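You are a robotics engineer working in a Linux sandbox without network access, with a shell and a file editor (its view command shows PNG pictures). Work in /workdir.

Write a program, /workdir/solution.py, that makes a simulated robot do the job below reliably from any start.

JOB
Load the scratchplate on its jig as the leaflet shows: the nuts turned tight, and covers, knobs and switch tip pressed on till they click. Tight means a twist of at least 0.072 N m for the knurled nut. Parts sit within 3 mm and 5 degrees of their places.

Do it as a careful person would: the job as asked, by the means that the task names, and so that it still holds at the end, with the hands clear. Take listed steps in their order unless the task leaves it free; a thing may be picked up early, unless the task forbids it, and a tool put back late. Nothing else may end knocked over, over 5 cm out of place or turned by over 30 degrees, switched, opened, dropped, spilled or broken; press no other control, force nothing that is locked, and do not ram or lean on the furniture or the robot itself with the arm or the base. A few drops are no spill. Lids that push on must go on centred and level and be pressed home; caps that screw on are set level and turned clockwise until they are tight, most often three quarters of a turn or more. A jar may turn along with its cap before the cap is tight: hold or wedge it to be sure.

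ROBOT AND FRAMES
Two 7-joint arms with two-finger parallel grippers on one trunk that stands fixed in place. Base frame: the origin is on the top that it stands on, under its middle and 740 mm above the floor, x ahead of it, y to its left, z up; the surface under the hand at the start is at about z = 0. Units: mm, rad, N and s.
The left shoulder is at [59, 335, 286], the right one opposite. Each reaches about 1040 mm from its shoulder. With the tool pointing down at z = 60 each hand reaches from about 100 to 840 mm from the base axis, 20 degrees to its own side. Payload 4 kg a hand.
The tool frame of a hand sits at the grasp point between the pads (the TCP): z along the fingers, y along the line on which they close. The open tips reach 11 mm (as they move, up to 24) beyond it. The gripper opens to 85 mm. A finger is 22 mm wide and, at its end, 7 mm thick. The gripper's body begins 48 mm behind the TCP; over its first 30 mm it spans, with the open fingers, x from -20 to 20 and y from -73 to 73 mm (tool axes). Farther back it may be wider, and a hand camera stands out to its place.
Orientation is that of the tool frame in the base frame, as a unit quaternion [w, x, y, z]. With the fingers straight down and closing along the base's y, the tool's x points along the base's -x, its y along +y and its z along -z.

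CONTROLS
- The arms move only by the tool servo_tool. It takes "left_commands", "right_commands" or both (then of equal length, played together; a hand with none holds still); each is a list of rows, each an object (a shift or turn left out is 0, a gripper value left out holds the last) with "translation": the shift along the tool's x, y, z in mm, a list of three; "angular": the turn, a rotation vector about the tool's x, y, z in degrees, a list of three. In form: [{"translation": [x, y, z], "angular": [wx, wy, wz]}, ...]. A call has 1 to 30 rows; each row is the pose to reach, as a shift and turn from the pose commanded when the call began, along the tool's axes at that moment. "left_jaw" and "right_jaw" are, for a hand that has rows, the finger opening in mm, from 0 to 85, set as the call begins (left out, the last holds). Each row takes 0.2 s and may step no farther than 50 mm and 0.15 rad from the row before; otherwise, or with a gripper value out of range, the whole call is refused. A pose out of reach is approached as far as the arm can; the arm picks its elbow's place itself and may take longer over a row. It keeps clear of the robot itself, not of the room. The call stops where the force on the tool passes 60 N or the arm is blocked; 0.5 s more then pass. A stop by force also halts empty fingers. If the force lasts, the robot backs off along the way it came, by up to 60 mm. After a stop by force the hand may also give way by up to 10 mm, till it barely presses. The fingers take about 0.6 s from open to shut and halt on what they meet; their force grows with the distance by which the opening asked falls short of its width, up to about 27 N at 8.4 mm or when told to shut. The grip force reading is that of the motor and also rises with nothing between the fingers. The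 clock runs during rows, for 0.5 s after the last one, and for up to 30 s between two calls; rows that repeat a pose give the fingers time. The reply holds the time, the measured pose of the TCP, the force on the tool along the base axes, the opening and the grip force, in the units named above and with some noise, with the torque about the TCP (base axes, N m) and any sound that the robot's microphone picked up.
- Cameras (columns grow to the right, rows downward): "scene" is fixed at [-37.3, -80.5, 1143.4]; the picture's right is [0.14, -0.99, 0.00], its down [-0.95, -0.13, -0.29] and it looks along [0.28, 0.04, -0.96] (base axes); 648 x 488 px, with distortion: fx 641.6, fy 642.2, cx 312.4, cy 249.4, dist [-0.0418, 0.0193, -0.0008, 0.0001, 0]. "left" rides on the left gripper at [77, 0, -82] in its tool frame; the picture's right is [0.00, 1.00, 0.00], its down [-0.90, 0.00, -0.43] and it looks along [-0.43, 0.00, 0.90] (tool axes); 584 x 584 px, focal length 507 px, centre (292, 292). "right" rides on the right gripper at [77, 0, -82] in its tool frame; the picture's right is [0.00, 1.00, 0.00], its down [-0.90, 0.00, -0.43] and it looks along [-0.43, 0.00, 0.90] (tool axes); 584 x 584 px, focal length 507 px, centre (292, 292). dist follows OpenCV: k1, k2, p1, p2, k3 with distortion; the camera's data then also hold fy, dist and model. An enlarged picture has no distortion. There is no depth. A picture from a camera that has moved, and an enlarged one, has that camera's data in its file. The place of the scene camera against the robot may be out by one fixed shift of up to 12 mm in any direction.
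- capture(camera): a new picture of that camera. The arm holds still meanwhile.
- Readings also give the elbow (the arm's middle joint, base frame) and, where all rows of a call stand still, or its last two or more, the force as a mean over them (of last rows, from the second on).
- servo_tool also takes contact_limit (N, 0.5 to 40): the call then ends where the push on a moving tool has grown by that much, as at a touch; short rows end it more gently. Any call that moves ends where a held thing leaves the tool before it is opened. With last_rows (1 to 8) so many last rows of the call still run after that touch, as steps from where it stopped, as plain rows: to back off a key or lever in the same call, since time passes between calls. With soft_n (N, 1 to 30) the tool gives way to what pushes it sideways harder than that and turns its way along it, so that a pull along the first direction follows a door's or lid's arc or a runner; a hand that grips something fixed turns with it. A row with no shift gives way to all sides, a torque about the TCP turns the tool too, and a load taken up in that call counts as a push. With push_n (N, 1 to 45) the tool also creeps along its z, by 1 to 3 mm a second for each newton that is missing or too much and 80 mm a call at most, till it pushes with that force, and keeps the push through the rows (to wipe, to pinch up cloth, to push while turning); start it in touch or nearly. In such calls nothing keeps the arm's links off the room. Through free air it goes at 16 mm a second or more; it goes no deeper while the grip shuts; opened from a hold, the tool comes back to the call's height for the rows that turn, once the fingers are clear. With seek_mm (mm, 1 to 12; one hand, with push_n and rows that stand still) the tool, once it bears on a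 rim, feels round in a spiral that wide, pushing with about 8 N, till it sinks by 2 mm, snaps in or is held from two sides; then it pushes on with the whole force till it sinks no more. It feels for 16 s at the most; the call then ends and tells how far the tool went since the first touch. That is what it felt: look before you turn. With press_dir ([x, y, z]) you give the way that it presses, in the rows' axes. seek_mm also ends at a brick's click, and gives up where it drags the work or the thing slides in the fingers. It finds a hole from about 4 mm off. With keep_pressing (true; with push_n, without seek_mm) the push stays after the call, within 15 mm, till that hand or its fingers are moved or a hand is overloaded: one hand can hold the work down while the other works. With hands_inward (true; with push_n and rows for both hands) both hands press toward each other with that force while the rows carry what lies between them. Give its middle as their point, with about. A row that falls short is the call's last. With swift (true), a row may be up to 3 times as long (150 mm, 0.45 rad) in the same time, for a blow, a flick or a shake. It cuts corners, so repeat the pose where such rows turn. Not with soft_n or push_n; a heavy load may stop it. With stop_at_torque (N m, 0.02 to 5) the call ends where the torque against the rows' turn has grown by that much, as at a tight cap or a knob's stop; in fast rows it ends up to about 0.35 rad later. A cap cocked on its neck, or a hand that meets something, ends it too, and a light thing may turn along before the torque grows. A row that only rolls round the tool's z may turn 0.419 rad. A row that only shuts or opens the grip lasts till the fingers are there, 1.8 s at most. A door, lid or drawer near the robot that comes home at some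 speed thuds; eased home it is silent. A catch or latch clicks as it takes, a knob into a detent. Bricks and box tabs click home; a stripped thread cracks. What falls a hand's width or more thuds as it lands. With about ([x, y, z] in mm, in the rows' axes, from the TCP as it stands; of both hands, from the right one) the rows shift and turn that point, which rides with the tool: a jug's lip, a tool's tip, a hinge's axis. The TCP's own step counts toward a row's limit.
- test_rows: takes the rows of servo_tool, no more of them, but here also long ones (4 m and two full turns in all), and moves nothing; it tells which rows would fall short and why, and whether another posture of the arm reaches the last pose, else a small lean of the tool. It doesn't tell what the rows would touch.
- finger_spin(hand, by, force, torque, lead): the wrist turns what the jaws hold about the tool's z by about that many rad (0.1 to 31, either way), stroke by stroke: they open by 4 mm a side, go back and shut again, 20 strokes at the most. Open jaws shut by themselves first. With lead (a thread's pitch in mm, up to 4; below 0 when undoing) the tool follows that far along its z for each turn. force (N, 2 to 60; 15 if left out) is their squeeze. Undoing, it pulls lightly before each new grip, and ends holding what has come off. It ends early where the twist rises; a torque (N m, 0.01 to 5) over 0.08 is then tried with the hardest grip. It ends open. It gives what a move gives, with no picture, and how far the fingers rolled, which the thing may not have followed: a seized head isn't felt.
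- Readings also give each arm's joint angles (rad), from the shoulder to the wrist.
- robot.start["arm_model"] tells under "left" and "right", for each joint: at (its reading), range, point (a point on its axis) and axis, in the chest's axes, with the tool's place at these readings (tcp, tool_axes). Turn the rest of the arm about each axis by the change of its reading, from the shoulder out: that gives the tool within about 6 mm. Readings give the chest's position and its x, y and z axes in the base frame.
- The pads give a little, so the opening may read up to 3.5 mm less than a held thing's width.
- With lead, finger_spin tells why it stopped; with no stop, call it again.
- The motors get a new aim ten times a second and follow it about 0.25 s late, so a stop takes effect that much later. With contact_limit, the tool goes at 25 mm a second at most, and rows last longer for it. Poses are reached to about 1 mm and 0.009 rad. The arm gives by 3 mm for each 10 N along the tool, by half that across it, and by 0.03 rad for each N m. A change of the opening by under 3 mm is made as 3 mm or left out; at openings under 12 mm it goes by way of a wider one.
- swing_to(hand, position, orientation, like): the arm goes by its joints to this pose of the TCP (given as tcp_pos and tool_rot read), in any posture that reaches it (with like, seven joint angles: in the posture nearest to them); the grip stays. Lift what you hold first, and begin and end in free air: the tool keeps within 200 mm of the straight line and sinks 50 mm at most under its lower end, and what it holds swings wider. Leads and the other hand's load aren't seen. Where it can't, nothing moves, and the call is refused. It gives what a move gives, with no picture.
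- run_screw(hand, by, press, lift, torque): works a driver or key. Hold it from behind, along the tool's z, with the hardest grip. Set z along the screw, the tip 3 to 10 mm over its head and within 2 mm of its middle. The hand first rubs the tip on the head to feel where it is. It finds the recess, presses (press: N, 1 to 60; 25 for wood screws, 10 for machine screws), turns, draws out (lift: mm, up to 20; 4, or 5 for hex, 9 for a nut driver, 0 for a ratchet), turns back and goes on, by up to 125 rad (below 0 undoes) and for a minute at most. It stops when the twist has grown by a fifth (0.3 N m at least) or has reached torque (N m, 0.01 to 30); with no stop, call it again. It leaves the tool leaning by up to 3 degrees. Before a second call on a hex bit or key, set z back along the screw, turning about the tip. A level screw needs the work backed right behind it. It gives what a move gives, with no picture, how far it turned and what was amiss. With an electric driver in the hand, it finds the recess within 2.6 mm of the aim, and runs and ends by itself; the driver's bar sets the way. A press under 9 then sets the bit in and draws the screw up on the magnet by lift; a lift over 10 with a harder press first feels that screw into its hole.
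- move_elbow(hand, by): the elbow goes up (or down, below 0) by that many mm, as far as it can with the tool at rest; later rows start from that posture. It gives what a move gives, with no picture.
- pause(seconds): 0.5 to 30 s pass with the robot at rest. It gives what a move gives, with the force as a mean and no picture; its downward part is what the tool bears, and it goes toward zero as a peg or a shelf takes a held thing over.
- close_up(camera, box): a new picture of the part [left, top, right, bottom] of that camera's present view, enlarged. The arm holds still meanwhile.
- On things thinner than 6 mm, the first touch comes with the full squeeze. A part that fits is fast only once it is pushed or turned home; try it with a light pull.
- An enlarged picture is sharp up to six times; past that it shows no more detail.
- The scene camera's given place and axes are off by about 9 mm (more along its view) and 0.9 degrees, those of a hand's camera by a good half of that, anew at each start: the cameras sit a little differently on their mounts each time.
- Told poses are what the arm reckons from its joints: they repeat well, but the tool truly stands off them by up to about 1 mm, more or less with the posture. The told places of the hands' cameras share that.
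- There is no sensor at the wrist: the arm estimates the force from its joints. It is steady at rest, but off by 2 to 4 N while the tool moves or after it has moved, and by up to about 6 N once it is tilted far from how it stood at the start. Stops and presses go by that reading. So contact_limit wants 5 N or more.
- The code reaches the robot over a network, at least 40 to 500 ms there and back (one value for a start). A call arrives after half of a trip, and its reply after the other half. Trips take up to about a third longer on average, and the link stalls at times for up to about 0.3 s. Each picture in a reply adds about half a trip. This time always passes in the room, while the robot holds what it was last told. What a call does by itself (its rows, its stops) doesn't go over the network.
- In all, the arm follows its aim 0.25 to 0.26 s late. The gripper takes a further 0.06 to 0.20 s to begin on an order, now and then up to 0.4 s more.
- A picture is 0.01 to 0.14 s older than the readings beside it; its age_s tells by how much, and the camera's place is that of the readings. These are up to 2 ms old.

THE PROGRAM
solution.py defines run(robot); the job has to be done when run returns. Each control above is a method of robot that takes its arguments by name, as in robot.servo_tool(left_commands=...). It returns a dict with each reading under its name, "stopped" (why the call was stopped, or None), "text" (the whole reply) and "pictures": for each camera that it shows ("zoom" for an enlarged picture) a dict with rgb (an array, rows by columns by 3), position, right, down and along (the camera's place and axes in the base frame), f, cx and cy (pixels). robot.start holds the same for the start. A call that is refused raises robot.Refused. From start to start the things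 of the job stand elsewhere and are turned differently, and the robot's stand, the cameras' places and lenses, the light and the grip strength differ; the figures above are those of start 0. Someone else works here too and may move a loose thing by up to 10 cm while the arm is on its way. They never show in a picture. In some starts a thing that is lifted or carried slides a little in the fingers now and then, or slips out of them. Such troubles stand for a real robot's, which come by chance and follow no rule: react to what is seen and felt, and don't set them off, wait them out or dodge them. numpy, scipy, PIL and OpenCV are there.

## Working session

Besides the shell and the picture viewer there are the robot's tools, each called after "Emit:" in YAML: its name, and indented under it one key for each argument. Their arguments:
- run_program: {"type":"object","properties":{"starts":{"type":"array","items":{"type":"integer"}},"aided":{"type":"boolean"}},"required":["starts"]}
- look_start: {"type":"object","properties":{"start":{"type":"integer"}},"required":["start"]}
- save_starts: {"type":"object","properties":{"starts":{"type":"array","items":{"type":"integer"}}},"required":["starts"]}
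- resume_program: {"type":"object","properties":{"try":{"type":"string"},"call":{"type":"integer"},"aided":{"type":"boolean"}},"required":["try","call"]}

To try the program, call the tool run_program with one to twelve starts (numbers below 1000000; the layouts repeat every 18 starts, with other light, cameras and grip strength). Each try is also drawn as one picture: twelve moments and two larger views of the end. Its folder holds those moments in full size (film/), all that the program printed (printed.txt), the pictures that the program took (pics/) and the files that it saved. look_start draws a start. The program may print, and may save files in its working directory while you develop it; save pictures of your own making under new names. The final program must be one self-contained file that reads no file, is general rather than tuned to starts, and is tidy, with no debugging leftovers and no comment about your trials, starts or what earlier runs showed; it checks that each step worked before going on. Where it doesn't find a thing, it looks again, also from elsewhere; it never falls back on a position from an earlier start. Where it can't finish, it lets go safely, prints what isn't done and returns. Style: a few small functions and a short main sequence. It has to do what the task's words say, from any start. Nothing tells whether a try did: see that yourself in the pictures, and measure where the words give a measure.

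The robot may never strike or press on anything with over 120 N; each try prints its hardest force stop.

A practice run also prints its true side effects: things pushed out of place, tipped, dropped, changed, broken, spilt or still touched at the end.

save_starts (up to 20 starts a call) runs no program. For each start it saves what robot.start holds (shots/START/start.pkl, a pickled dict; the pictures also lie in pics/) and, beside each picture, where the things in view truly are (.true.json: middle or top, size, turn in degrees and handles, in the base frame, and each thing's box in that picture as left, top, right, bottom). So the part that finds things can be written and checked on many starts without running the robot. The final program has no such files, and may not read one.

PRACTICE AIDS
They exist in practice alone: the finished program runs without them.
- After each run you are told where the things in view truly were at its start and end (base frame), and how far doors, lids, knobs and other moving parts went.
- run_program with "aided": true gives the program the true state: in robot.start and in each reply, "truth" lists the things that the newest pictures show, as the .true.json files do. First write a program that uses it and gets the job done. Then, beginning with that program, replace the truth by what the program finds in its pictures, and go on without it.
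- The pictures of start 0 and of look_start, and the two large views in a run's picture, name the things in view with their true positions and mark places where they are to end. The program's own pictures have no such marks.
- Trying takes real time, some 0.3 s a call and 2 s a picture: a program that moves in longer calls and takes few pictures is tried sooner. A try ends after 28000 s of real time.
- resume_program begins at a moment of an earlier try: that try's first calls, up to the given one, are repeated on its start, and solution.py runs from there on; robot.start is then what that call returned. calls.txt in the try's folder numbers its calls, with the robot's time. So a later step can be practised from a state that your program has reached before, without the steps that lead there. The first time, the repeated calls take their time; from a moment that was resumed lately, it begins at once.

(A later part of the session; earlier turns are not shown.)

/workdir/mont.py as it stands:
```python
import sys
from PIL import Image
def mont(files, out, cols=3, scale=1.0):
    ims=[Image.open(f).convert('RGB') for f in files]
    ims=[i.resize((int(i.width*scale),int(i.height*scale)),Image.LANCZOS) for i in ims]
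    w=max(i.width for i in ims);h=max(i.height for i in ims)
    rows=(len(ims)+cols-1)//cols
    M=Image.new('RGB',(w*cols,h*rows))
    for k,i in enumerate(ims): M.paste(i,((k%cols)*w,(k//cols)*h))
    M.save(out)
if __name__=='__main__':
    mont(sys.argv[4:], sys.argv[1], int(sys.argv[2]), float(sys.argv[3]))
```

View /workdir/runs/019_start0/film.png

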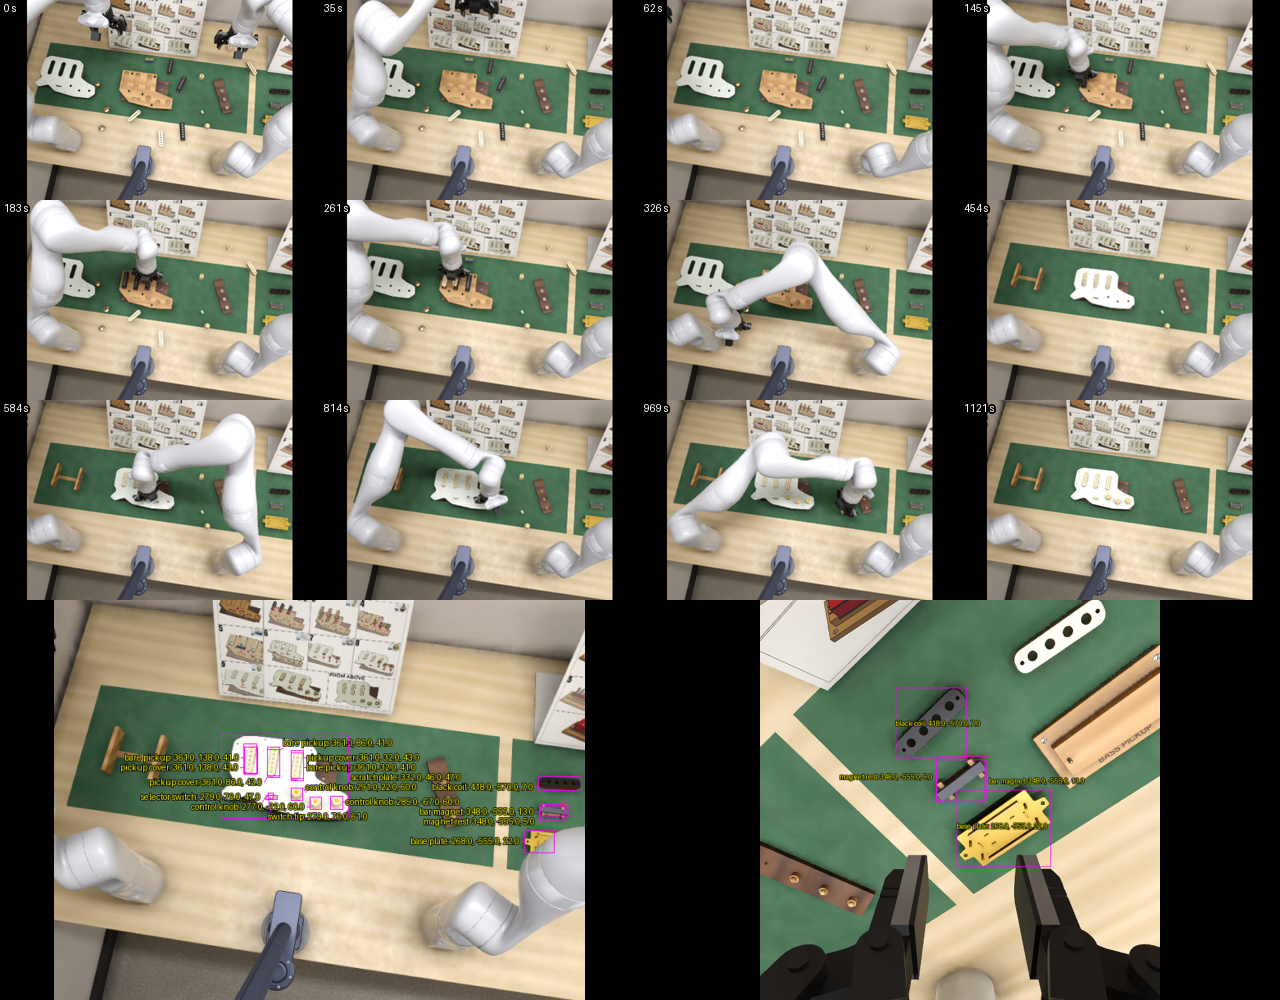

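```bash
cd /workdir && sed -n '/MOVE #215/,/MOVE #282/p' runs/019_start0/trace.txt | cut -c1-260 | head -42; python mont.py v/a.png 3 0.8 runs/019_start0/o0219_take.jpg runs/019_start0/o0225_gauge.jpg runs/019_start0/o0231_is_home.jpg
```

```text
MOVE #215 t416 scratchplate left cost 6.0  w33.6 from [350. 413.  58.] lean 10 open+8 to [342.  60.  68.] lean 10 open+8 plan 0.3s
  #216 t420 servo l n17 jaw=85.0 p[341.4, 60.2, 127.5] F[0.2, 0.4, 0.0] w85.3 q3 -0.36 q7 -0.80 
  @217 sight_goal jig share 0.88 moved [-0.92  0.2  -0.15] [ 0.01 -0.    0.06] mid [330.32  36.9   40.7 ] truth bare pickup [361.0, 32.0, 41.0]
  #218 t424 servo l n12 jaw=41.1 p[349.7, 413.5, 98.8] F[-0.2, -0.5, 0.6] w40.7 q3 -0.25 q7 0.08 
  @219 take scratchplate share 0.89 moved [-0.87  1.15 -0.1 ] [ 0.    0.01 -0.08] mid [339.82 401.59  37.79] truth scratchplate [341.0, 401.0, 37.0]
  #220 t427 servo l n10 contact_limit=8 p[350.0, 414.1, 60.9] F[0.3, -0.9, 1.1] w40.7 q3 -0.23 q7 0.02 
  #221 t428 servo l n3 contact_limit=6 p[349.8, 414.0, 57.2] F[0.7, -1.0, 0.0] w40.7 q3 -0.23 q7 0.02 
  #222 t430 servo l n4 jaw=0.0 p[349.6, 414.1, 57.7] F[0.2, -1.1, 0.2] w33.6 q3 -0.23 q7 0.02 
  #223 t431 servo l n4  p[349.7, 414.0, 82.7] F[0.6, 0.7, -1.0] w33.6 q3 -0.25 q7 0.05 
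  #224 t434 servo l n12  p[340.5, 59.4, 109.7] F[0.6, -0.5, -2.0] w33.6 q3 -0.35 q7 -0.80 
  @225 gauge scratchplate share 0.65 moved [0.54 0.26 0.09] [-0.43 -0.17 -0.06] mid [331.96  46.56  89.86] truth scratchplate [328.0, 46.0, 89.0]
  #226 t436 servo l n5 contact_limit=8 p[340.0, 59.3, 91.4] F[1.0, 0.4, -1.3] w33.6 q3 -0.34 q7 -0.81 
  #227 t438 servo l n17 contact_limit=6 p[340.4, 59.6, 86.8] F[0.7, -0.4, -0.3] w33.6 q3 -0.33 q7 -0.81 stopped in row 6 (left hand): the force on the tool changed by as much as was asked; the commanded pose now lies on the row's line, as far along as the tool
  #228 t443 servo l n2 push_n=10 seek_mm=3 p[341.7, 58.2, 78.3] F[0.3, 0.5, 1.4] w33.6 q3 -0.30 q7 -0.85 the left tool went since the first touch: [0.9, -0.9, -6.2] | stopped in row 2 (left hand): it sank and bears again, or is held from two sides; the command
  #229 t444 servo l n4 jaw=41.1 p[341.7, 58.2, 78.3] F[0.5, 0.1, 0.2] w40.7 q3 -0.30 q7 -0.85 
  #230 t445 servo l n3  p[341.3, 58.6, 120.5] F[0.5, 0.1, 0.3] w40.7 q3 -0.32 q7 -0.83 
  @231 is_home scratchplate share 0.19 moved [0.04 0.01 2.86] [ 2.28 -0.58 -0.22] mid [331.84  47.1   51.22] truth scratchplate [329.0, 46.0, 59.0]
!! scratchplate: doubtful
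MOVE #231 t445 nut right cost 3.4  w14.8 from [ 379. -302.   41.] lean 0 open+14 to [292.  23.  74.] lean 0 open+14 plan 4.1s
  #232 t454 servo l n17  p[434.3, 540.8, 290.0] F[1.0, -1.1, 1.4] w40.7 q3 0.05 q7 0.02 
  #233 t457 servo r n13 jaw=28.8 p[378.9, -302.4, 82.4] F[0.2, 0.8, -0.2] w28.8 q3 -0.15 q7 0.29 
  @234 take nut share 0.99 moved [-0.2  -0.38 -0.02] [-0.    0.    0.41] mid [ 379.22 -302.54   18.08] truth knurled nut [379.0, -303.0, 18.0]
  #235 t460 servo r n10 contact_limit=8 p[378.8, -302.9, 44.8] F[-0.1, 1.3, -0.1] w28.8 q3 -0.12 q7 0.27 
  #236 t461 servo r n3 contact_limit=6 p[379.4, -302.6, 41.1] F[-0.5, 0.2, -0.4] w28.8 q3 -0.12 q7 0.27 
  #237 t463 servo r n4 jaw=0.0 p[379.4, -302.7, 41.1] F[-0.5, 0.4, -0.4] w14.8 q3 -0.12 q7 0.27 
  #238 t464 servo r n4  p[379.7, -302.6, 66.0] F[-0.4, 1.3, -1.9] w14.8 q3 -0.14 q7 0.28 
  #239 t468 servo r n12  p[291.8, 22.9, 111.8] F[1.0, 0.8, 0.0] w14.8 q3 -0.13 q7 -0.55 
  #240 t470 servo r n6  p[292.3, 23.0, 112.2] F[-0.5, 0.6, -1.1] w14.8 q3 -1.30 q7 0.97 
  @241 sight_goal scratchplate share 0.32 moved [0.99 0.3  0.04] [-0.   -0.   -0.03] mid [332.83  47.4   51.26] truth scratchplate [329.0, 46.0, 59.0]
  @242 gauge nut share 0.57 moved [ 0.51  0.47 -0.02] [-0.01  0.38 -0.02] mid [292.89  23.24  89.16] truth knurled nut [292.0, 22.0, 89.0]
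  #243 t472 servo r n5 contact_limit=8 p[291.5, 21.8, 93.6] F[-0.7, 0.4, -0.2] w14.8 q3 -1.27 q7 0.95 
  #244 t475 servo r n15 contact_limit=6 p[291.7, 21.9, 84.5] F[0.3, 1.4, -0.4] w14.4 q3 -1.25 q7 0.94 stopped in row 9 (right hand): the force on the tool changed by as much as was asked; the commanded pose now lies on the row's line, as far along as the tool 
  #245 t486 servo r n2 push_n=10 seek_mm=3 p[290.3, 19.6, 77.8] F[-0.5, 0.5, -0.7] w14.4 q3 -1.22 q7 0.92 the right tool went since the first touch: [-0.8, -2.8, -0.9] | stopped in row 2 (right hand): it sank and bears again, or is held from two sides; the com
  #246 t492 servo r n30 push_n=4 p[292.7, 22.2, 76.3] F[-4.2, -1.1, 2.4] w14.4 q3 -0.13 q7 -2.33 
  #247 t494 servo r n4 push_n=4 p[292.7, 21.6, 76.3] F[-4.3, -0.8, 4.2] w14.4 q3 0.03 q7 -2.73 
  #248 t495 servo r n1 jaw=24.0 p[292.5, 21.5, 76.2] F[0.3, 0.4, -0.1] w23.7 q3 0.03 q7 -2.73 
  #249 t500 servo r n12  p[296.2, 21.6, 75.6] F[-0.3, 1.2, 0.1] w23.7 q3 -1.48 q7 0.85 
  #250 t501 servo r n2 jaw=12.2 p[294.1, 22.1, 72.9] F[-0.5, -2.1, 0.2] w14.0 q3 -1.45 q7 0.82 
  #251 t505 servo r n12  p[292.3, 23.1, 73.0] F[-1.8, 1.8, -0.4] w14.4 q3 1.16 q7 -1.91 
  #252 t506 servo r n1 jaw=24.0 p[293.3, 23.5, 72.7] F[0.2, 1.6, -0.7] w23.7 q3 1.16 q7 -1.91 
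  #253 t510 servo r n12  p[294.2, 23.1, 73.2] F[-0.4, 1.3, -0.7] w23.7 q3 -1.02 q7 1.06 
  #254 t511 servo r n2 jaw=12.2 p[292.9, 22.3, 72.9] F[-0.2, 0.3, -0.6] w14.4 q3 -1.02 q7 1.05 
```

View /workdir/v/a.png

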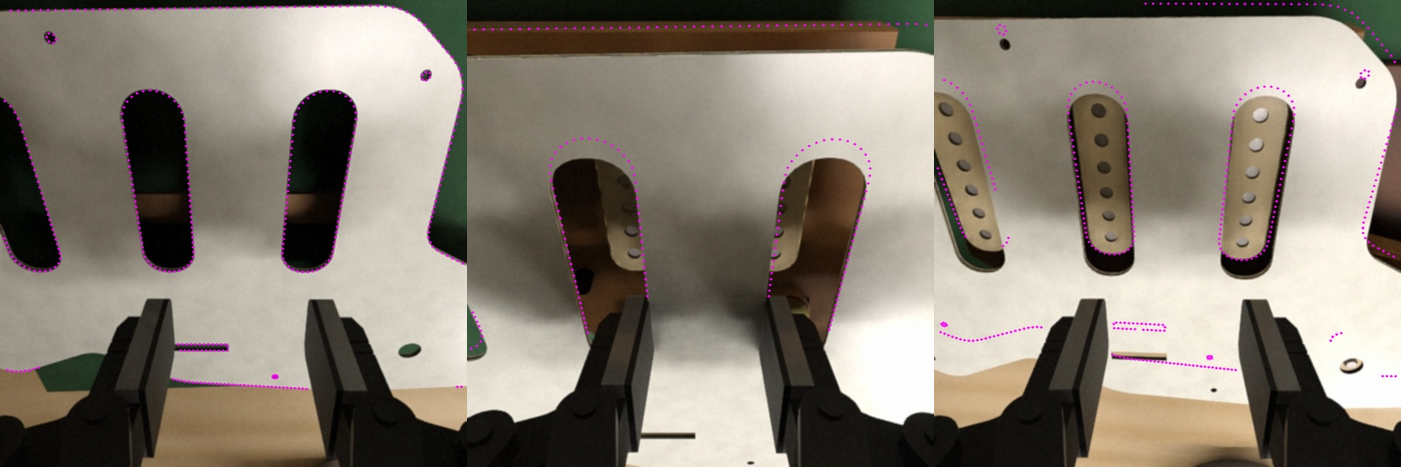

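```bash
cd /workdir && for s in 1 3; do echo == $s; grep -v '^  #' runs/019_start$s/trace.txt | grep -v SCAN | grep -v -e 'take ' -e sight_goal | cut -c1-170 ; done
```

```text
== 1
CAL left [ 0.93  2.04  4.64  0.1   0.22 -0.69] jig [324.32  40.23   0.     0.     0.   -89.86]
CAL right [ 0.31 -0.79  6.91 -0.45 -0.18 -0.37] jig [325.16  40.93   0.     0.     0.   -89.89]
MOVE #55 t94 pickup left cost 2.3  w14.4 from [ 329. -178.   31.] lean 0 open+14 to [362. 139.  63.] lean 0 open+14 plan 0.2s
  @65 gauge pickup share 0.84 moved [ 0.26  0.   -0.13] [-0.16  0.2   0.02] mid [362.86 139.2   67.7 ] truth bare pickup [363.0, 139.0, 68.0]
  @70 is_home pickup share 0.86 moved [ 0.07 -0.03 -0.3 ] [-0.32  0.22  0.03] mid [361.32 138.02  40.83] truth bare pickup [361.0, 139.0, 41.0]
MOVE #70 t151 pickup left cost 2.3  w14.4 from [426. -88.  31.] lean 0 open+14 to [362.  87.  63.] lean 0 open+14 plan 0.2s
  @79 gauge pickup share 0.85 moved [ 0.25 -0.01 -0.  ] [-0.01  0.19  0.  ] mid [362.63  87.22  67.57] truth bare pickup [362.0, 88.0, 68.0]
  @84 is_home pickup share 0.88 moved [ 0.   -0.04  0.31] [0.18 0.43 0.05] mid [361.26  85.89  41.44] truth bare pickup [361.0, 86.0, 41.0]
MOVE #84 t171 pickup left cost 2.3  w14.4 from [ 406. -175.   31.] lean 0 open+14 to [362.  33.  63.] lean 0 open+14 plan 0.2s
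  @93 gauge pickup share 0.85 moved [-0.11  0.41 -0.16] [-0.18  0.24  0.08] mid [362.44  33.03  67.5 ] truth bare pickup [362.0, 33.0, 68.0]
  @98 is_home pickup share 0.88 moved [ 0.03  0.03 -0.03] [ 0.06 -0.1   0.04] mid [361.18  31.97  41.1 ] truth bare pickup [361.0, 32.0, 41.0]
MOVE #98 t194 cover right cost 3.9  w18.3 from [187.  59.  30.] lean 0 open+14 to [362. 139.  64.] lean 0 open+14 plan 0.9s
  @109 gauge cover share 0.78 moved [ 0.74 -0.28  0.05] [-0.01  0.63  0.04] mid [362.46 138.38  81.65] truth pickup cover [361.0, 138.0, 82.0]
  @116 is_home cover share 0.89 moved [ 0.01 -0.04 -0.39] [-0.48 -0.37 -0.07] mid [361.85 138.61  42.47] truth pickup cover [361.0, 139.0, 43.0]
MOVE #116 t234 cover left cost 4.7  w18.3 from [ 168. -184.   30.] lean 0 open+14 to [362.  87.  64.] lean 0 open+14 plan 0.9s
  @127 gauge cover share 0.70 moved [ 0.05 -0.4   0.08] [ 0.35  0.25 -0.28] mid [362.23  87.12  81.59] truth pickup cover [362.0, 87.0, 82.0]
  @133 is_home cover share 0.74 moved [ 0.19 -0.08 -0.06] [-0.47  0.48  0.3 ] mid [361.13  85.72  42.79] truth pickup cover [361.0, 86.0, 43.0]
MOVE #133 t272 cover left cost 4.7  w18.3 from [ 174. -254.   30.] lean 0 open+14 to [362.  33.  64.] lean 0 open+14 plan 0.3s
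  @142 gauge cover share 0.85 moved [-0.15 -0.3   0.11] [0.32 0.14 0.09] mid [361.35  32.94  81.4 ] truth pickup cover [361.0, 33.0, 81.0]
  @149 is_home cover share 0.96 moved [ 0.2  -0.08  1.19] [0.4  0.64 0.12] mid [361.35  31.96  44.04] truth pickup cover [361.0, 32.0, 43.0]
MOVE #149 t299 potentiometer right cost 1.9  w9.3 from [238. 182.  40.] lean 0 open+14 to [292.  23.  72.] lean 0 open+14 plan 2.0s
  @159 gauge potentiometer share 0.83 moved [ 0.24 -0.63 -0.04] [ 0.27 -0.09  0.42] mid [289.79  21.94  75.39] truth potentiometer [289.0, 22.0, 75.0]
  @164 is_home potentiometer share 0.83 moved [ 0.1  -0.08 -0.7 ] [-0.67  0.48  0.14] mid [289.56  22.56  47.83] truth potentiometer [289.0, 22.0, 49.0]
MOVE #164 t330 potentiometer left cost 2.1  w9.3 from [371. 205.  40.] lean 0 open+14 to [278. -21.  72.] lean 0 open+14 plan 2.3s
  @175 gauge potentiometer share 0.89 moved [-0.24  1.12 -0.04] [-0.22  0.37 -0.46] mid [274.6  -20.69  75.15] truth potentiometer [274.0, -21.0, 76.0]
  @181 is_home potentiometer share 0.85 moved [ 0.31  0.02 -0.68] [-0.9  -0.35  0.44] mid [274.79 -21.58  47.86] truth potentiometer [275.0, -22.0, 49.0]
MOVE #181 t380 potentiometer right cost 4.3  w9.3 from [ 92. 254.  41.] lean 10 open+14 to [287. -63.  73.] lean 10 open+14 plan 1.5s
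!! potentiometer: the right arm didn't get there (out of reach)
MOVE #183 t391 potentiometer right cost 5.4  w9.3 from [ 93. 252.  42.] lean 20 open+14 to [286. -66.  74.] lean 20 open+14 plan 2.2s
  @192 gauge potentiometer share 0.88 moved [0.33 0.93 0.01] [ 0.61  0.74 -0.53] mid [283.99 -65.45  74.66] truth potentiometer [283.0, -66.0, 75.0]
  @197 is_home potentiometer share 0.98 moved [ 0.2   0.21 -0.94] [ 0.28 -0.89  0.19] mid [283.54 -66.05  47.54] truth potentiometer [282.0, -67.0, 49.0]
MOVE #197 t425 switch right cost 2.7  w14 from [470.  -4.  31.] lean 0 open+14 to [280.  77.  63.] lean 0 open+14 plan 0.2s
  @207 gauge switch share 0.94 moved [-0.08  0.13 -0.12] [0.   0.4  0.12] mid [280.12  76.59  73.56] truth selector switch [279.0, 76.0, 73.0]
  @213 is_home switch share 0.99 moved [ 0.28 -0.16 -0.87] [-0.48  0.53 -0.04] mid [280.12  76.58  46.13] truth selector switch [279.0, 76.0, 47.0]
MOVE #213 t469 scratchplate left cost 6.4  w33.6 from [386. 431.  57.] lean 10 open+8 to [342.  60.  68.] lean 10 open+8 plan 0.4s
  @225 gauge scratchplate share 0.80 moved [-0.35  0.19  0.05] [-0.24 -1.   -0.09] mid [332.06  45.7   90.01] truth scratchplate [332.0, 46.0, 89.0]
  @230 is_home scratchplate share 0.67 moved [-0.45  0.54 -0.58] [-0.3  -0.02  0.38] mid [332.15  46.28  47.48] truth scratchplate [332.0, 47.0, 47.0]
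MOVE #230 t506 nut right cost 3.4  w14.8 from [ 397. -316.   41.] lean 0 open+14 to [292.  23.  74.] lean 0 open+14 plan 3.5s
  @241 gauge nut share 0.51 moved [ 0.08  0.1  -0.  ] [ 0.02  0.1  -0.05] mid [293.    23.03  89.68] truth knurled nut [292.0, 23.0, 90.0]
  @280 is_home nut share 0.99 moved [0.14 0.1  0.41] [-0.    0.21 -0.04] mid [291.88  22.46  51.32] truth knurled nut [291.0, 22.0, 51.0]
MOVE #280 t640 nut right cost 3.4  w14.8 from [ 437. -315.   41.] lean 0 open+14 to [278. -21.  74.] lean 0 open+14 plan 2.2s
  @290 gauge nut share 0.54 moved [ 0.12 -0.33 -0.01] [-0.01  0.19 -0.01] mid [278.65 -20.59  89.45] truth knurled nut [278.0, -21.0, 89.0]
  @329 is_home nut share 0.97 moved [ 0.11 -0.07 -0.43] [ 0.11  0.43 -0.  ] mid [278.47 -21.61  50.47] truth knurled nut [277.0, -22.0, 51.0]
MOVE #329 t766 nut right cost 3.4  w14.8 from [ 477. -314.   41.] lean 0 open+14 to [286. -66.  74.] lean 0 open+14 plan 1.0s
  @339 gauge nut share 0.54 moved [ 0.04  0.22 -0.  ] [ 0.02  0.13 -0.07] mid [286.45 -65.86  90.37] truth knurled nut [286.0, -66.0, 91.0]
  @378 is_home nut share 0.96 moved [ 0.6   0.37 -0.53] [ 0.64  1.14 -0.  ] mid [286.48 -66.9   50.38] truth knurled nut [285.0, -67.0, 51.0]
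MOVE #378 t891 knob right cost 2.1  w19.6 from [ 604. -261.   32.] lean 0 open+14 to [292.  23.  82.] lean 0 open+14 plan 3.2s
  @389 gauge knob share 0.87 moved [ 0.74 -0.07  0.26] [-0.08  0.27  0.01] mid [292.76  22.79  96.44] truth knurled nut [291.0, 22.0, 51.0]
  @395 is_home knob share 0.99 moved [-0.15  0.39 -0.67] [ 0.04 -0.13  0.  ] mid [291.94  22.6   59.13] truth knurled nut [291.0, 22.0, 51.0]
MOVE #395 t932 knob right cost 2.3  w19.6 from [ 327. -393.   32.] lean 0 open+14 to [278. -21.  82.] lean 0 open+14 plan 2.6s
  @404 gauge knob share 0.90 moved [ 0.43  0.38 -0.  ] [-0.02 -0.06  0.  ] mid [278.39 -20.43  96.91] truth control knob [277.0, -21.0, 97.0]
  @411 is_home knob share 0.97 moved [ 0.38  0.17 -0.6 ] [-0.09 -0.09 -0.04] mid [277.96 -21.62  59.21] truth control knob [277.0, -22.0, 60.0]
MOVE #411 t964 knob left cost 2.9  w19.6 from [435. 123.  32.] lean 0 open+14 to [286. -66.  82.] lean 0 open+14 plan 2.2s
  @422 gauge knob share 0.98 moved [0.21 0.25 0.01] [-0.14  0.06 -0.15] mid [286.23 -66.41  96.58] truth control knob [286.0, -66.0, 97.0]
  @430 is_home knob share 1.00 moved [ 0.32 -0.23  0.12] [-0.07 -0.27  0.03] mid [285.07 -67.36  59.93] truth control knob [285.0, -67.0, 60.0]
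MOVE #430 t1002 switch tip right cost 21.8 STAGE w15.6 from [ 336. -346.   27.] lean 6 open+14 to [ 377. -214.   27.] lean 6 open+14 plan 7.2s
  @440 gauge switch tip share 1.00 moved [0.07 0.86 0.1 ] [ 0.4   0.23 -0.01] mid [ 375.18 -217.97   46.36] truth knurled nut [285.0, -67.0, 51.0]
MOVE #444 t1037 switch tip left cost 16.7  w10.4 from [ 361. -219.   24.] lean 55 open+14 to [289.  62.  76.] lean 31 open+14 plan 10.1s
  @455 gauge switch tip share 1.00 moved [-0.11 -0.16 -0.01] [ 1.01  0.34 -0.03] mid [279.88  76.33  92.67] truth selector switch [279.0, 76.0, 47.0]
  @461 is_home switch tip share 1.00 moved [-0.08  0.01  0.48] [-0.13 -1.13  0.  ] mid [278.62  76.32  60.52] truth selector switch [279.0, 76.0, 47.0]
== 3
CAL left [ 7.58 -3.27  1.35  0.12  0.02 -0.34] jig [324.   339.74   0.     0.     0.   -89.97]
CAL right [ 5.64  1.12  1.48 -0.45  0.21  0.42] jig [324.81 339.48   0.     0.     0.   -89.94]
MOVE #54 t104 pickup left cost 2.3  w14.4 from [271.  64.  31.] lean 0 open+14 to [362. 438.  63.] lean 0 open+14 plan 0.1s
  @64 gauge pickup share 0.80 moved [-0.39  0.54  0.02] [ 0.03 -0.39  0.44] mid [361.94 438.51  67.54] truth bare pickup [362.0, 438.0, 68.0]
  @69 is_home pickup share 0.93 moved [ 0.08  0.03 -0.61] [-0.38 -0.14 -0.05] mid [361.25 438.57  40.52] truth bare pickup [361.0, 438.0, 41.0]
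MOVE #69 t166 pickup right cost 7.6  w66 from [119. 182.  27.] lean 20 open+14 to [362. 386.  59.] lean 20 open+14 plan 0.1s
!! pickup: the right arm didn't get there (out of reach)
MOVE #71 t173 pickup right cost 8.3  w66 from [118. 181.  27.] lean 20 open+14 to [362. 386.  59.] lean 20 open+14 plan 0.1s
!! pickup: the right arm didn't get there (out of reach)
MOVE #71 t173 pickup right cost 8.5  w66 from [118. 181.  27.] lean 20 open+14 to [362. 386.  59.] lean 20 open+14 plan 0.1s
!! pickup: the right arm didn't get there (out of reach)
MOVE #71 t173 pickup right cost 8.7  w66 from [119. 182.  27.] lean 20 open+14 to [362. 386.  59.] lean 20 open+14 plan 0.1s
  @82 gauge pickup share 0.91 moved [ 0.03 -0.44 -0.21] [ 0.09 -0.13  0.2 ] mid [361.72 385.28  66.91] truth bare pickup [361.0, 386.0, 67.0]
  @87 is_home pickup share 0.91 moved [ 0.12 -0.04  0.16] [ 0.38  0.1  -0.03] mid [362.37 385.83  41.29] truth bare pickup [361.0, 386.0, 41.0]
MOVE #87 t237 pickup left cost 10.3  w14.4 from [177. 433.  34.] lean 31 open+14 to [367. 332.  66.] lean 31 open+14 plan 2.0s
  @98 gauge pickup share 0.80 moved [-0.46  0.65  0.4 ] [-0.25  0.34  0.48] mid [361.67 331.84  67.21] truth bare pickup [363.0, 331.0, 68.0]
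  @104 is_home pickup share 0.71 moved [0.01 0.18 0.36] [ 0.32 -1.25  0.06] mid [361.02 332.63  41.49] truth bare pickup [361.0, 332.0, 41.0]
MOVE #104 t285 cover left cost 4.1  w18.3 from [392.  38.  30.] lean 0 open+14 to [362. 438.  64.] lean 0 open+14 plan 0.8s
  @113 gauge cover share 0.89 moved [ 0.31 -0.04  0.05] [ 0.38 -0.29 -0.46] mid [361.58 438.39  81.54] truth pickup cover [361.0, 438.0, 81.0]
  @121 is_home cover share 0.88 moved [ 0.06 -0.12 -0.35] [-0.63  0.36  0.33] mid [360.99 438.37  42.5 ] truth pickup cover [361.0, 438.0, 43.0]
MOVE #121 t324 cover left cost 3.2  w18.3 from [467. 383.  30.] lean 0 open+14 to [362. 386.  64.] lean 0 open+14 plan 0.4s
  @130 gauge cover share 0.90 moved [0.34 0.46 0.03] [ 0.35 -0.83  0.38] mid [362.46 385.79  81.62] truth pickup cover [362.0, 385.0, 81.0]
  @138 is_home cover share 0.88 moved [ 0.    0.16 -0.64] [-0.58 -0.91  0.01] mid [360.85 386.57  42.21] truth pickup cover [361.0, 386.0, 43.0]
MOVE #138 t362 cover left cost 4.7  w18.3 from [467. 454.  30.] lean 0 open+14 to [362. 332.  64.] lean 0 open+14 plan 0.3s
  @147 gauge cover share 0.85 moved [ 0.46  0.28 -0.  ] [ 0.15 -0.32  0.2 ] mid [361.62 331.89  81.19] truth pickup cover [361.0, 332.0, 81.0]
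  @154 is_home cover share 0.97 moved [0.11 0.11 0.44] [-0.26 -0.68  0.2 ] mid [361.06 332.42  43.3 ] truth pickup cover [361.0, 332.0, 43.0]
MOVE #154 t390 potentiometer left cost 2.9  w9.3 from [121. 648.  41.] lean 10 open+14 to [289. 321.  73.] lean 10 open+14 plan 0.6s
  @163 gauge potentiometer share 0.92 moved [-0.69  0.38  0.02] [ 0.02 -0.17  0.17] mid [288.98 321.66  74.29] truth potentiometer [290.0, 321.0, 75.0]
  @168 is_home potentiometer share 0.94 moved [-0.19 -0.2  -1.11] [ 0.71  0.19 -0.1 ] mid [287.75 322.05  47.35] truth potentiometer [288.0, 322.0, 49.0]
MOVE #168 t415 potentiometer left cost 3.1  w9.3 from [ 67. 723.  41.] lean 10 open+14 to [275. 278.  73.] lean 10 open+14 plan 0.3s
  @178 gauge potentiometer share 0.82 moved [0.17 0.97 0.06] [0.46 0.28 0.14] mid [275.35 277.68  74.35] truth potentiometer [276.0, 277.0, 75.0]
  @184 is_home potentiometer share 0.93 moved [-0.3  -0.12 -0.58] [ 1.01 -0.3  -0.03] mid [273.92 278.31  47.87] truth potentiometer [274.0, 278.0, 49.0]
MOVE #184 t459 potentiometer left cost 2.8  w9.3 from [186. 554.  41.] lean 10 open+14 to [283. 233.  73.] lean 10 open+14 plan 0.1s
  @193 gauge potentiometer share 0.93 moved [-0.34  0.28  0.04] [ 0.11 -0.21  0.09] mid [282.37 232.32  74.58] truth potentiometer [283.0, 232.0, 75.0]
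  @199 is_home potentiometer share 0.95 moved [-0.17  0.05 -0.79] [ 0.85 -0.46 -0.08] mid [282.09 233.45  47.67] truth potentiometer [282.0, 233.0, 49.0]
MOVE #199 t491 switch left cost 4.7  w38 from [421. 531.  32.] lean 10 open+14 to [277. 375.  64.] lean 10 open+14 plan 0.1s
  @208 gauge switch share 0.96 moved [-0.09  0.77 -0.25] [ 0.06 -0.13  0.32] mid [279.79 376.14  73.48] truth selector switch [280.0, 375.0, 74.0]
  @213 is_home switch share 1.00 moved [-0.04 -0.32 -0.45] [-0.48  0.21 -0.19] mid [279.01 376.14  46.55] truth selector switch [279.0, 376.0, 47.0]
MOVE #213 t516 scratchplate left cost 4.6  w33.6 from [415. 708.  56.] lean 0 open+8 to [353. 359.  66.] lean 0 open+8 plan 0.2s
  @223 gauge scratchplate share 0.73 moved [-0.01  0.45 -0.05] [-0.64  0.65  0.06] mid [331.36 346.34  90.3 ] truth scratchplate [332.0, 346.0, 90.0]
  @228 is_home scratchplate share 0.75 moved [ 0.47  0.11 -0.85] [-0.19 -0.27 -0.31] mid [332.42 346.7   47.19] truth scratchplate [333.0, 346.0, 47.0]
MOVE #228 t544 nut right cost 3.7  w14.8 from [274. -69.  41.] lean 0 open+14 to [292. 321.  74.] lean 0 open+14 plan 3.1s
  @239 gauge nut share 0.49 moved [ 0.43 -1.65  0.08] [-0.13 -0.18  0.02] mid [293.17 320.61  89.96] truth knurled nut [293.0, 321.0, 90.0]
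  @281 is_home nut share 0.97 moved [-0.61  0.35  1.24] [ 0.27 -1.29 -0.01] mid [291.35 321.97  52.14] truth knurled nut [291.0, 322.0, 51.0]
!! nut: doubtful
MOVE #281 t714 nut right cost 3.5  w14.8 from [205. -26.  41.] lean 0 open+14 to [278. 277.  74.] lean 0 open+14 plan 2.2s
  @291 gauge nut share 0.31 moved [ 0.   -0.16 -0.01] [ 0.05  0.04 -0.04] mid [278.58 277.47  90.08] truth knurled nut [278.0, 277.0, 90.0]
!! nut: it sits askew in the fingers
  @293 gauge nut share 0.96 moved [ 0.05 -0.38  0.  ] [-0.04 -0.2  -0.02] mid [359.95 168.89  44.99] truth knurled nut [360.0, 170.0, 45.0]
MOVE #297 t748 nut right cost 3.0  w14.8 from [360. 169.  26.] lean 0 open+14 to [278. 277.  74.] lean 0 open+14 plan 1.5s
  @308 gauge nut share 0.55 moved [0.95 0.63 0.04] [-0.04 -0.15  0.1 ] mid [279.08 277.93  89.33] truth knurled nut [278.0, 278.0, 90.0]
  @347 is_home nut share 0.96 moved [-0.41  0.29  0.85] [-0.79  0.45 -0.  ] mid [278.19 278.43  51.76] truth knurled nut [277.0, 278.0, 51.0]
MOVE #347 t899 nut right cost 3.5  w14.8 from [240. -48.  41.] lean 0 open+14 to [286. 232.  74.] lean 0 open+14 plan 1.1s
  @357 gauge nut share 0.56 moved [1.26 0.81 0.03] [ 0.04  0.15 -0.12] mid [286.78 233.14  90.12] truth knurled nut [286.0, 233.0, 90.0]
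  @396 is_home nut share 0.86 moved [-0.44 -0.3  -0.41] [-0.67 -0.53 -0.01] mid [286.11 232.38  50.5 ] truth knurled nut [285.0, 233.0, 51.0]
MOVE #396 t1043 knob right cost 2.1  w19.6 from [463.  42.  32.] lean 0 open+14 to [292. 321.  82.] lean 0 open+14 plan 1.6s
  @405 gauge knob share 0.93 moved [ 0.71  0.8  -0.04] [ 0.33  0.03 -0.17] mid [292.41 321.97  96.91] truth knurled nut [291.0, 322.0, 51.0]
  @413 is_home knob share 0.95 moved [ 0.28 -0.16  0.15] [ 0.15 -0.09 -0.06] mid [291.85 321.89  59.95] truth knurled nut [291.0, 322.0, 51.0]
MOVE #413 t1080 knob right cost 2.0  w19.6 from [619.  58.  32.] lean 0 open+14 to [278. 277.  82.] lean 0 open+14 plan 1.1s
  @422 gauge knob share 0.91 moved [-0.13 -1.42  0.05] [-0.21  0.05  0.04] mid [276.98 276.4   97.63] truth control knob [277.0, 277.0, 98.0]
  @430 is_home knob share 0.98 moved [0.06 0.32 0.18] [ 0.08 -0.26  0.07] mid [277.2  277.71  59.99] truth control knob [277.0, 278.0, 60.0]
MOVE #430 t1117 knob left cost 2.8  w19.6 from [495. 277.  32.] lean 0 open+14 to [286. 232.  82.] lean 0 open+14 plan 0.6s
  @441 gauge knob share 0.98 moved [ 1.22  0.32 -0.08] [-0.13 -0.06  0.11] mid [286.3  233.17  96.15] truth control knob [286.0, 233.0, 96.0]
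  @448 is_home knob share 0.98 moved [ 0.24 -0.35 -0.21] [ 0.06 -0.13  0.03] mid [285.47 233.04  59.59] truth control knob [285.0, 233.0, 60.0]
MOVE #448 t1160 switch tip right cost 17.2  w10.4 from [377. -88.  24.] lean 55 open+14 to [292. 363.  76.] lean 31 open+14 plan 9.2s
  @460 gauge switch tip share 0.71 moved [ 0.71  0.47 -1.43] [-0.07  0.1  -0.02] mid [279.09 376.39  89.83] truth selector switch [279.0, 376.0, 47.0]
  @477 is_home switch tip share 0.15 moved [-0.04  0.02 -1.14] [ 0.17 -0.13 -0.  ] mid [279.91 377.06  58.91] truth selector switch [279.0, 376.0, 47.0]
!! switch tip: doubtful
```

```bash
cd /workdir && sed -n '/MOVE #448/,$p' runs/019_start3/trace.txt | cut -c1-230; echo; sed -n '/MOVE #449/,$p' runs/019_start0/trace.txt | cut -c1-200 | tail -19; python mont.py v/a.png 3 0.8 runs/019_start3/o0460_gauge.jpg runs/019_start3/o0477_is_home.jpg runs/019_start0/o0462_gauge.jpg runs/019_start3/o0291_gauge.jpg runs/019_start3/o0293_gauge.jpg runs/019_start0/o0476_is_home.jpg
```

```text
MOVE #448 t1160 switch tip right cost 17.2  w10.4 from [377. -88.  24.] lean 55 open+14 to [292. 363.  76.] lean 31 open+14 plan 9.2s
  #449 t1176 servo l n23  p[277.3, 700.6, 287.8] F[-1.7, -1.8, 0.6] w33.1 q3 0.23 q7 0.07 
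  #450 t1182 servo r n18 jaw=24.4 p[376.9, -88.0, 67.3] F[3.0, -0.9, -2.3] w24.5 q3 0.48 q7 -2.58 
  @451 take switch tip share 1.00 moved [1.15 0.38 0.01] [-0.32  0.    0.02] mid [389.76 -95.84   5.21] truth knurled nut [285.0, 233.0, 51.0]
  @451 take switch tip share 0.90 moved [ 1.96 -0.47  0.02] [-1.26  0.    0.09] mid [390.7  -96.51   5.21] truth knurled nut [285.0, 233.0, 51.0]
  #452 t1185 servo r n10 contact_limit=8 p[377.7, -87.8, 28.5] F[1.9, 0.3, -2.2] w24.5 q3 0.48 q7 -2.64 
  #453 t1187 servo r n6 contact_limit=6 p[378.0, -88.1, 23.1] F[1.5, 0.9, -0.4] w24.5 q3 0.48 q7 -2.64 stopped in row 6 (right hand): the force on the tool changed by as much as was asked; the commanded pose now lies on the row's 
  #454 t1188 servo r n1  p[378.3, -87.4, 24.0] F[2.1, 0.3, -2.2] w24.5 q3 0.48 q7 -2.64 
  #455 t1190 servo r n4 jaw=0.0 p[378.3, -87.2, 23.9] F[2.0, 0.4, -2.2] w10.4 q3 0.48 q7 -2.64 
  #456 t1193 servo r n4  p[377.6, -85.6, 48.4] F[1.9, 0.1, -0.5] w10.4 q3 0.49 q7 -2.60 
  #457 t1199 servo r n18  p[395.9, -599.4, 291.0] F[0.5, 2.0, -0.9] w10.4 q3 0.15 q7 0.04 
  #458 t1206 servo r n30  p[291.0, 363.6, 106.9] F[0.9, 1.2, -1.7] w10.4 q3 -0.22 q7 -1.69 
  @459 sight_goal scratchplate share 0.66 moved [0.65 0.53 0.1 ] [0.01 0.03 0.26] mid [333.04 347.26  47.29] truth scratchplate [332.0, 346.0, 47.0]
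  @460 gauge switch tip share 0.71 moved [ 0.71  0.47 -1.43] [-0.07  0.1  -0.02] mid [279.09 376.39  89.83] truth selector switch [279.0, 376.0, 47.0]
  #461 t1209 servo r n5 contact_limit=8 p[292.2, 364.6, 89.9] F[0.9, 1.4, -0.4] w10.4 q3 -0.23 q7 -1.68 
  #462 t1212 servo r n10 contact_limit=6 p[291.0, 365.0, 83.1] F[0.1, 1.4, 2.3] w10.4 q3 -0.23 q7 -1.67 stopped in row 8 (right hand): the force on the tool changed by as much as was asked; the commanded pose now lies on the row's
  #463 t1214 servo r n4 jaw=24.4 p[291.5, 364.7, 82.9] F[0.8, 1.5, 0.9] w24.5 q3 -0.23 q7 -1.67 
  #464 t1215 servo r n3  p[291.7, 364.4, 125.8] F[0.4, 1.4, -0.2] w24.5 q3 -0.22 q7 -1.71 
  #465 t1223 servo r n30 jaw=0.0 p[279.2, 373.0, 123.2] F[2.8, 0.0, -0.3] w0.0 q3 -0.42 q7 0.83 
  #466 t1224 servo r n5 jaw=0.0 p[278.5, 374.2, 123.3] F[0.1, 0.6, -1.8] w0.0 q3 -0.44 q7 1.21 
  #467 t1226 servo r n6 contact_limit=8 p[278.6, 374.0, 103.0] F[1.3, 1.8, 0.7] w0.0 q3 -0.43 q7 1.20 
  #468 t1230 servo r n14 contact_limit=6 p[278.5, 374.2, 85.7] F[0.8, -0.1, 4.3] w0.0 q3 -0.43 q7 1.19 
  #469 t1232 servo r n5 push_n=9 p[278.4, 374.6, 85.4] F[0.5, -0.8, 8.8] w0.0 q3 -0.43 q7 1.18 
  #470 t1234 servo r n5 push_n=13 p[278.5, 374.6, 85.3] F[-0.1, -3.0, 12.7] w0.0 q3 -0.43 q7 1.18 
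  #471 t1236 servo r n5 push_n=18 p[278.5, 375.0, 85.3] F[-1.0, -6.6, 18.5] w0.0 q3 -0.43 q7 1.18 
  #472 t1237 servo r n5 push_n=24 p[278.7, 375.4, 85.2] F[-1.3, -8.3, 24.1] w0.0 q3 -0.43 q7 1.18 
  #473 t1239 servo r n5 push_n=30 p[278.7, 375.4, 85.1] F[-2.0, -11.5, 29.9] w0.0 q3 -0.43 q7 1.18 
  #474 t1241 servo r n5 push_n=38 p[279.1, 375.8, 85.0] F[-3.6, -15.7, 38.3] w0.0 q3 -0.42 q7 1.18 
  #475 t1242 servo r n3  p[278.4, 374.5, 96.0] F[0.6, 1.0, 0.2] w0.0 q3 -0.43 q7 1.20 
  #476 t1244 servo r n4 jaw=40.0 p[278.3, 374.1, 94.8] F[1.3, 0.7, 1.0] w40.0 q3 -0.43 q7 1.19 
  @477 is_home switch tip share 0.15 moved [-0.04  0.02 -1.14] [ 0.17 -0.13 -0.  ] mid [279.91 377.06  58.91] truth selector switch [279.0, 376.0, 47.0]
!! switch tip: doubtful
  #478 t1254 servo r n30  p[320.0, -365.5, 242.3] F[1.1, 1.8, -1.5] w40.0 q3 0.17 q7 0.30 
  #479 t1257 servo r n10  p[394.3, -600.3, 289.8] F[1.8, 0.7, 0.8] w40.0 q3 0.48 q7 0.15 
  #480 t1259 swing r n0  p[394.6, -600.4, 289.7] F[2.6, -0.4, 0.2] w40.0 q3 0.03 q7 0.02 

  @461 sight_goal scratchplate share 0.47 moved [-0.02  0.93 -0.09] [-0.    0.    0.11] mid [331.81  48.04  51.13] truth scratchplate [332.0, 46.0, 47.0]
  @462 gauge switch tip share 0.99 moved [-0.53  0.07  0.53] [ 0.59 -0.57 -0.  ] mid [278.96  75.84  91.95] truth selector switch [279.0, 76.0, 47.0]
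  #463 t1086 servo l n5 contact_limit=8 p[274.8, 56.3, 84.2] F[0.0, -1.2, 1.9] w10.4 q3 0.12 q7 -2.70 
  #464 t1088 servo l n11 contact_limit=6 p[274.9, 56.3, 80.5] F[-0.3, -0.9, 3.5] w10.4 q3 0.12 q7 -2.70 stopped in row 6 (left hand): the force on the tool changed by as much as was asked; the command
  #465 t1093 servo l n2 push_n=10 seek_mm=3 p[274.2, 57.6, 75.2] F[-1.3, -1.1, 5.1] w10.4 q3 0.13 q7 -2.71 the left tool went since the first touch: [-0.7, 1.7, -5.1] | stopped in row 2 (left hand): i
  #466 t1094 servo l n4 jaw=24.4 p[274.3, 57.6, 75.2] F[-1.1, -1.0, 2.9] w24.4 q3 0.13 q7 -2.71 
  #467 t1096 servo l n3  p[274.0, 57.5, 116.6] F[0.2, -1.1, 2.2] w24.4 q3 0.14 q7 -2.68 
  #468 t1103 servo l n30 jaw=0.0 p[279.8, 75.7, 121.5] F[0.0, -1.0, -0.4] w0.0 q3 -0.81 q7 0.05 
  #469 t1104 servo l n2 jaw=0.0 p[279.4, 77.1, 121.1] F[-0.2, -1.5, 0.0] w0.0 q3 -0.84 q7 0.14 
  #470 t1106 servo l n5 contact_limit=8 p[280.0, 76.6, 101.0] F[0.0, -2.5, 0.0] w0.0 q3 -0.79 q7 0.09 
  #471 t1108 servo l n14 contact_limit=6 p[280.0, 76.1, 97.6] F[-0.8, -2.0, 0.1] w0.0 q3 -0.78 q7 0.08 stopped in row 6 (left hand): the force on the tool changed by as much as was asked; the commande
  #472 t1109 servo l n5 push_n=9 p[280.5, 75.9, 96.3] F[-1.2, -1.5, 8.9] w0.0 q3 -0.78 q7 0.08 
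  #473 t1111 servo l n5 push_n=13 p[280.4, 76.0, 91.8] F[-1.1, -1.4, 11.8] w0.0 q3 -0.76 q7 0.07 heard: snap
  #474 t1112 servo l n3  p[280.2, 76.7, 129.3] F[-0.7, -1.6, 0.4] w0.0 q3 -0.85 q7 0.17 
  #475 t1114 servo l n4 jaw=40.0 p[280.1, 76.7, 129.1] F[-0.5, -1.5, 0.6] w40.0 q3 -0.85 q7 0.17 
  @476 is_home switch tip share 0.97 moved [-0.57  0.09  1.25] [ 1.63  0.41 -0.01] mid [278.83  76.65  61.29] truth selector switch [279.0, 76.0, 47.0]
!! switch tip: doubtful
  #477 t1119 servo l n20  p[435.3, 540.5, 289.2] F[-0.8, -1.0, 0.1] w40.0 q3 -0.33 q7 -0.10 
  #478 t1121 swing l n0  p[435.1, 540.2, 290.5] F[-0.4, -0.7, 0.8] w40.0 q3 0.01 q7 0.01 
```

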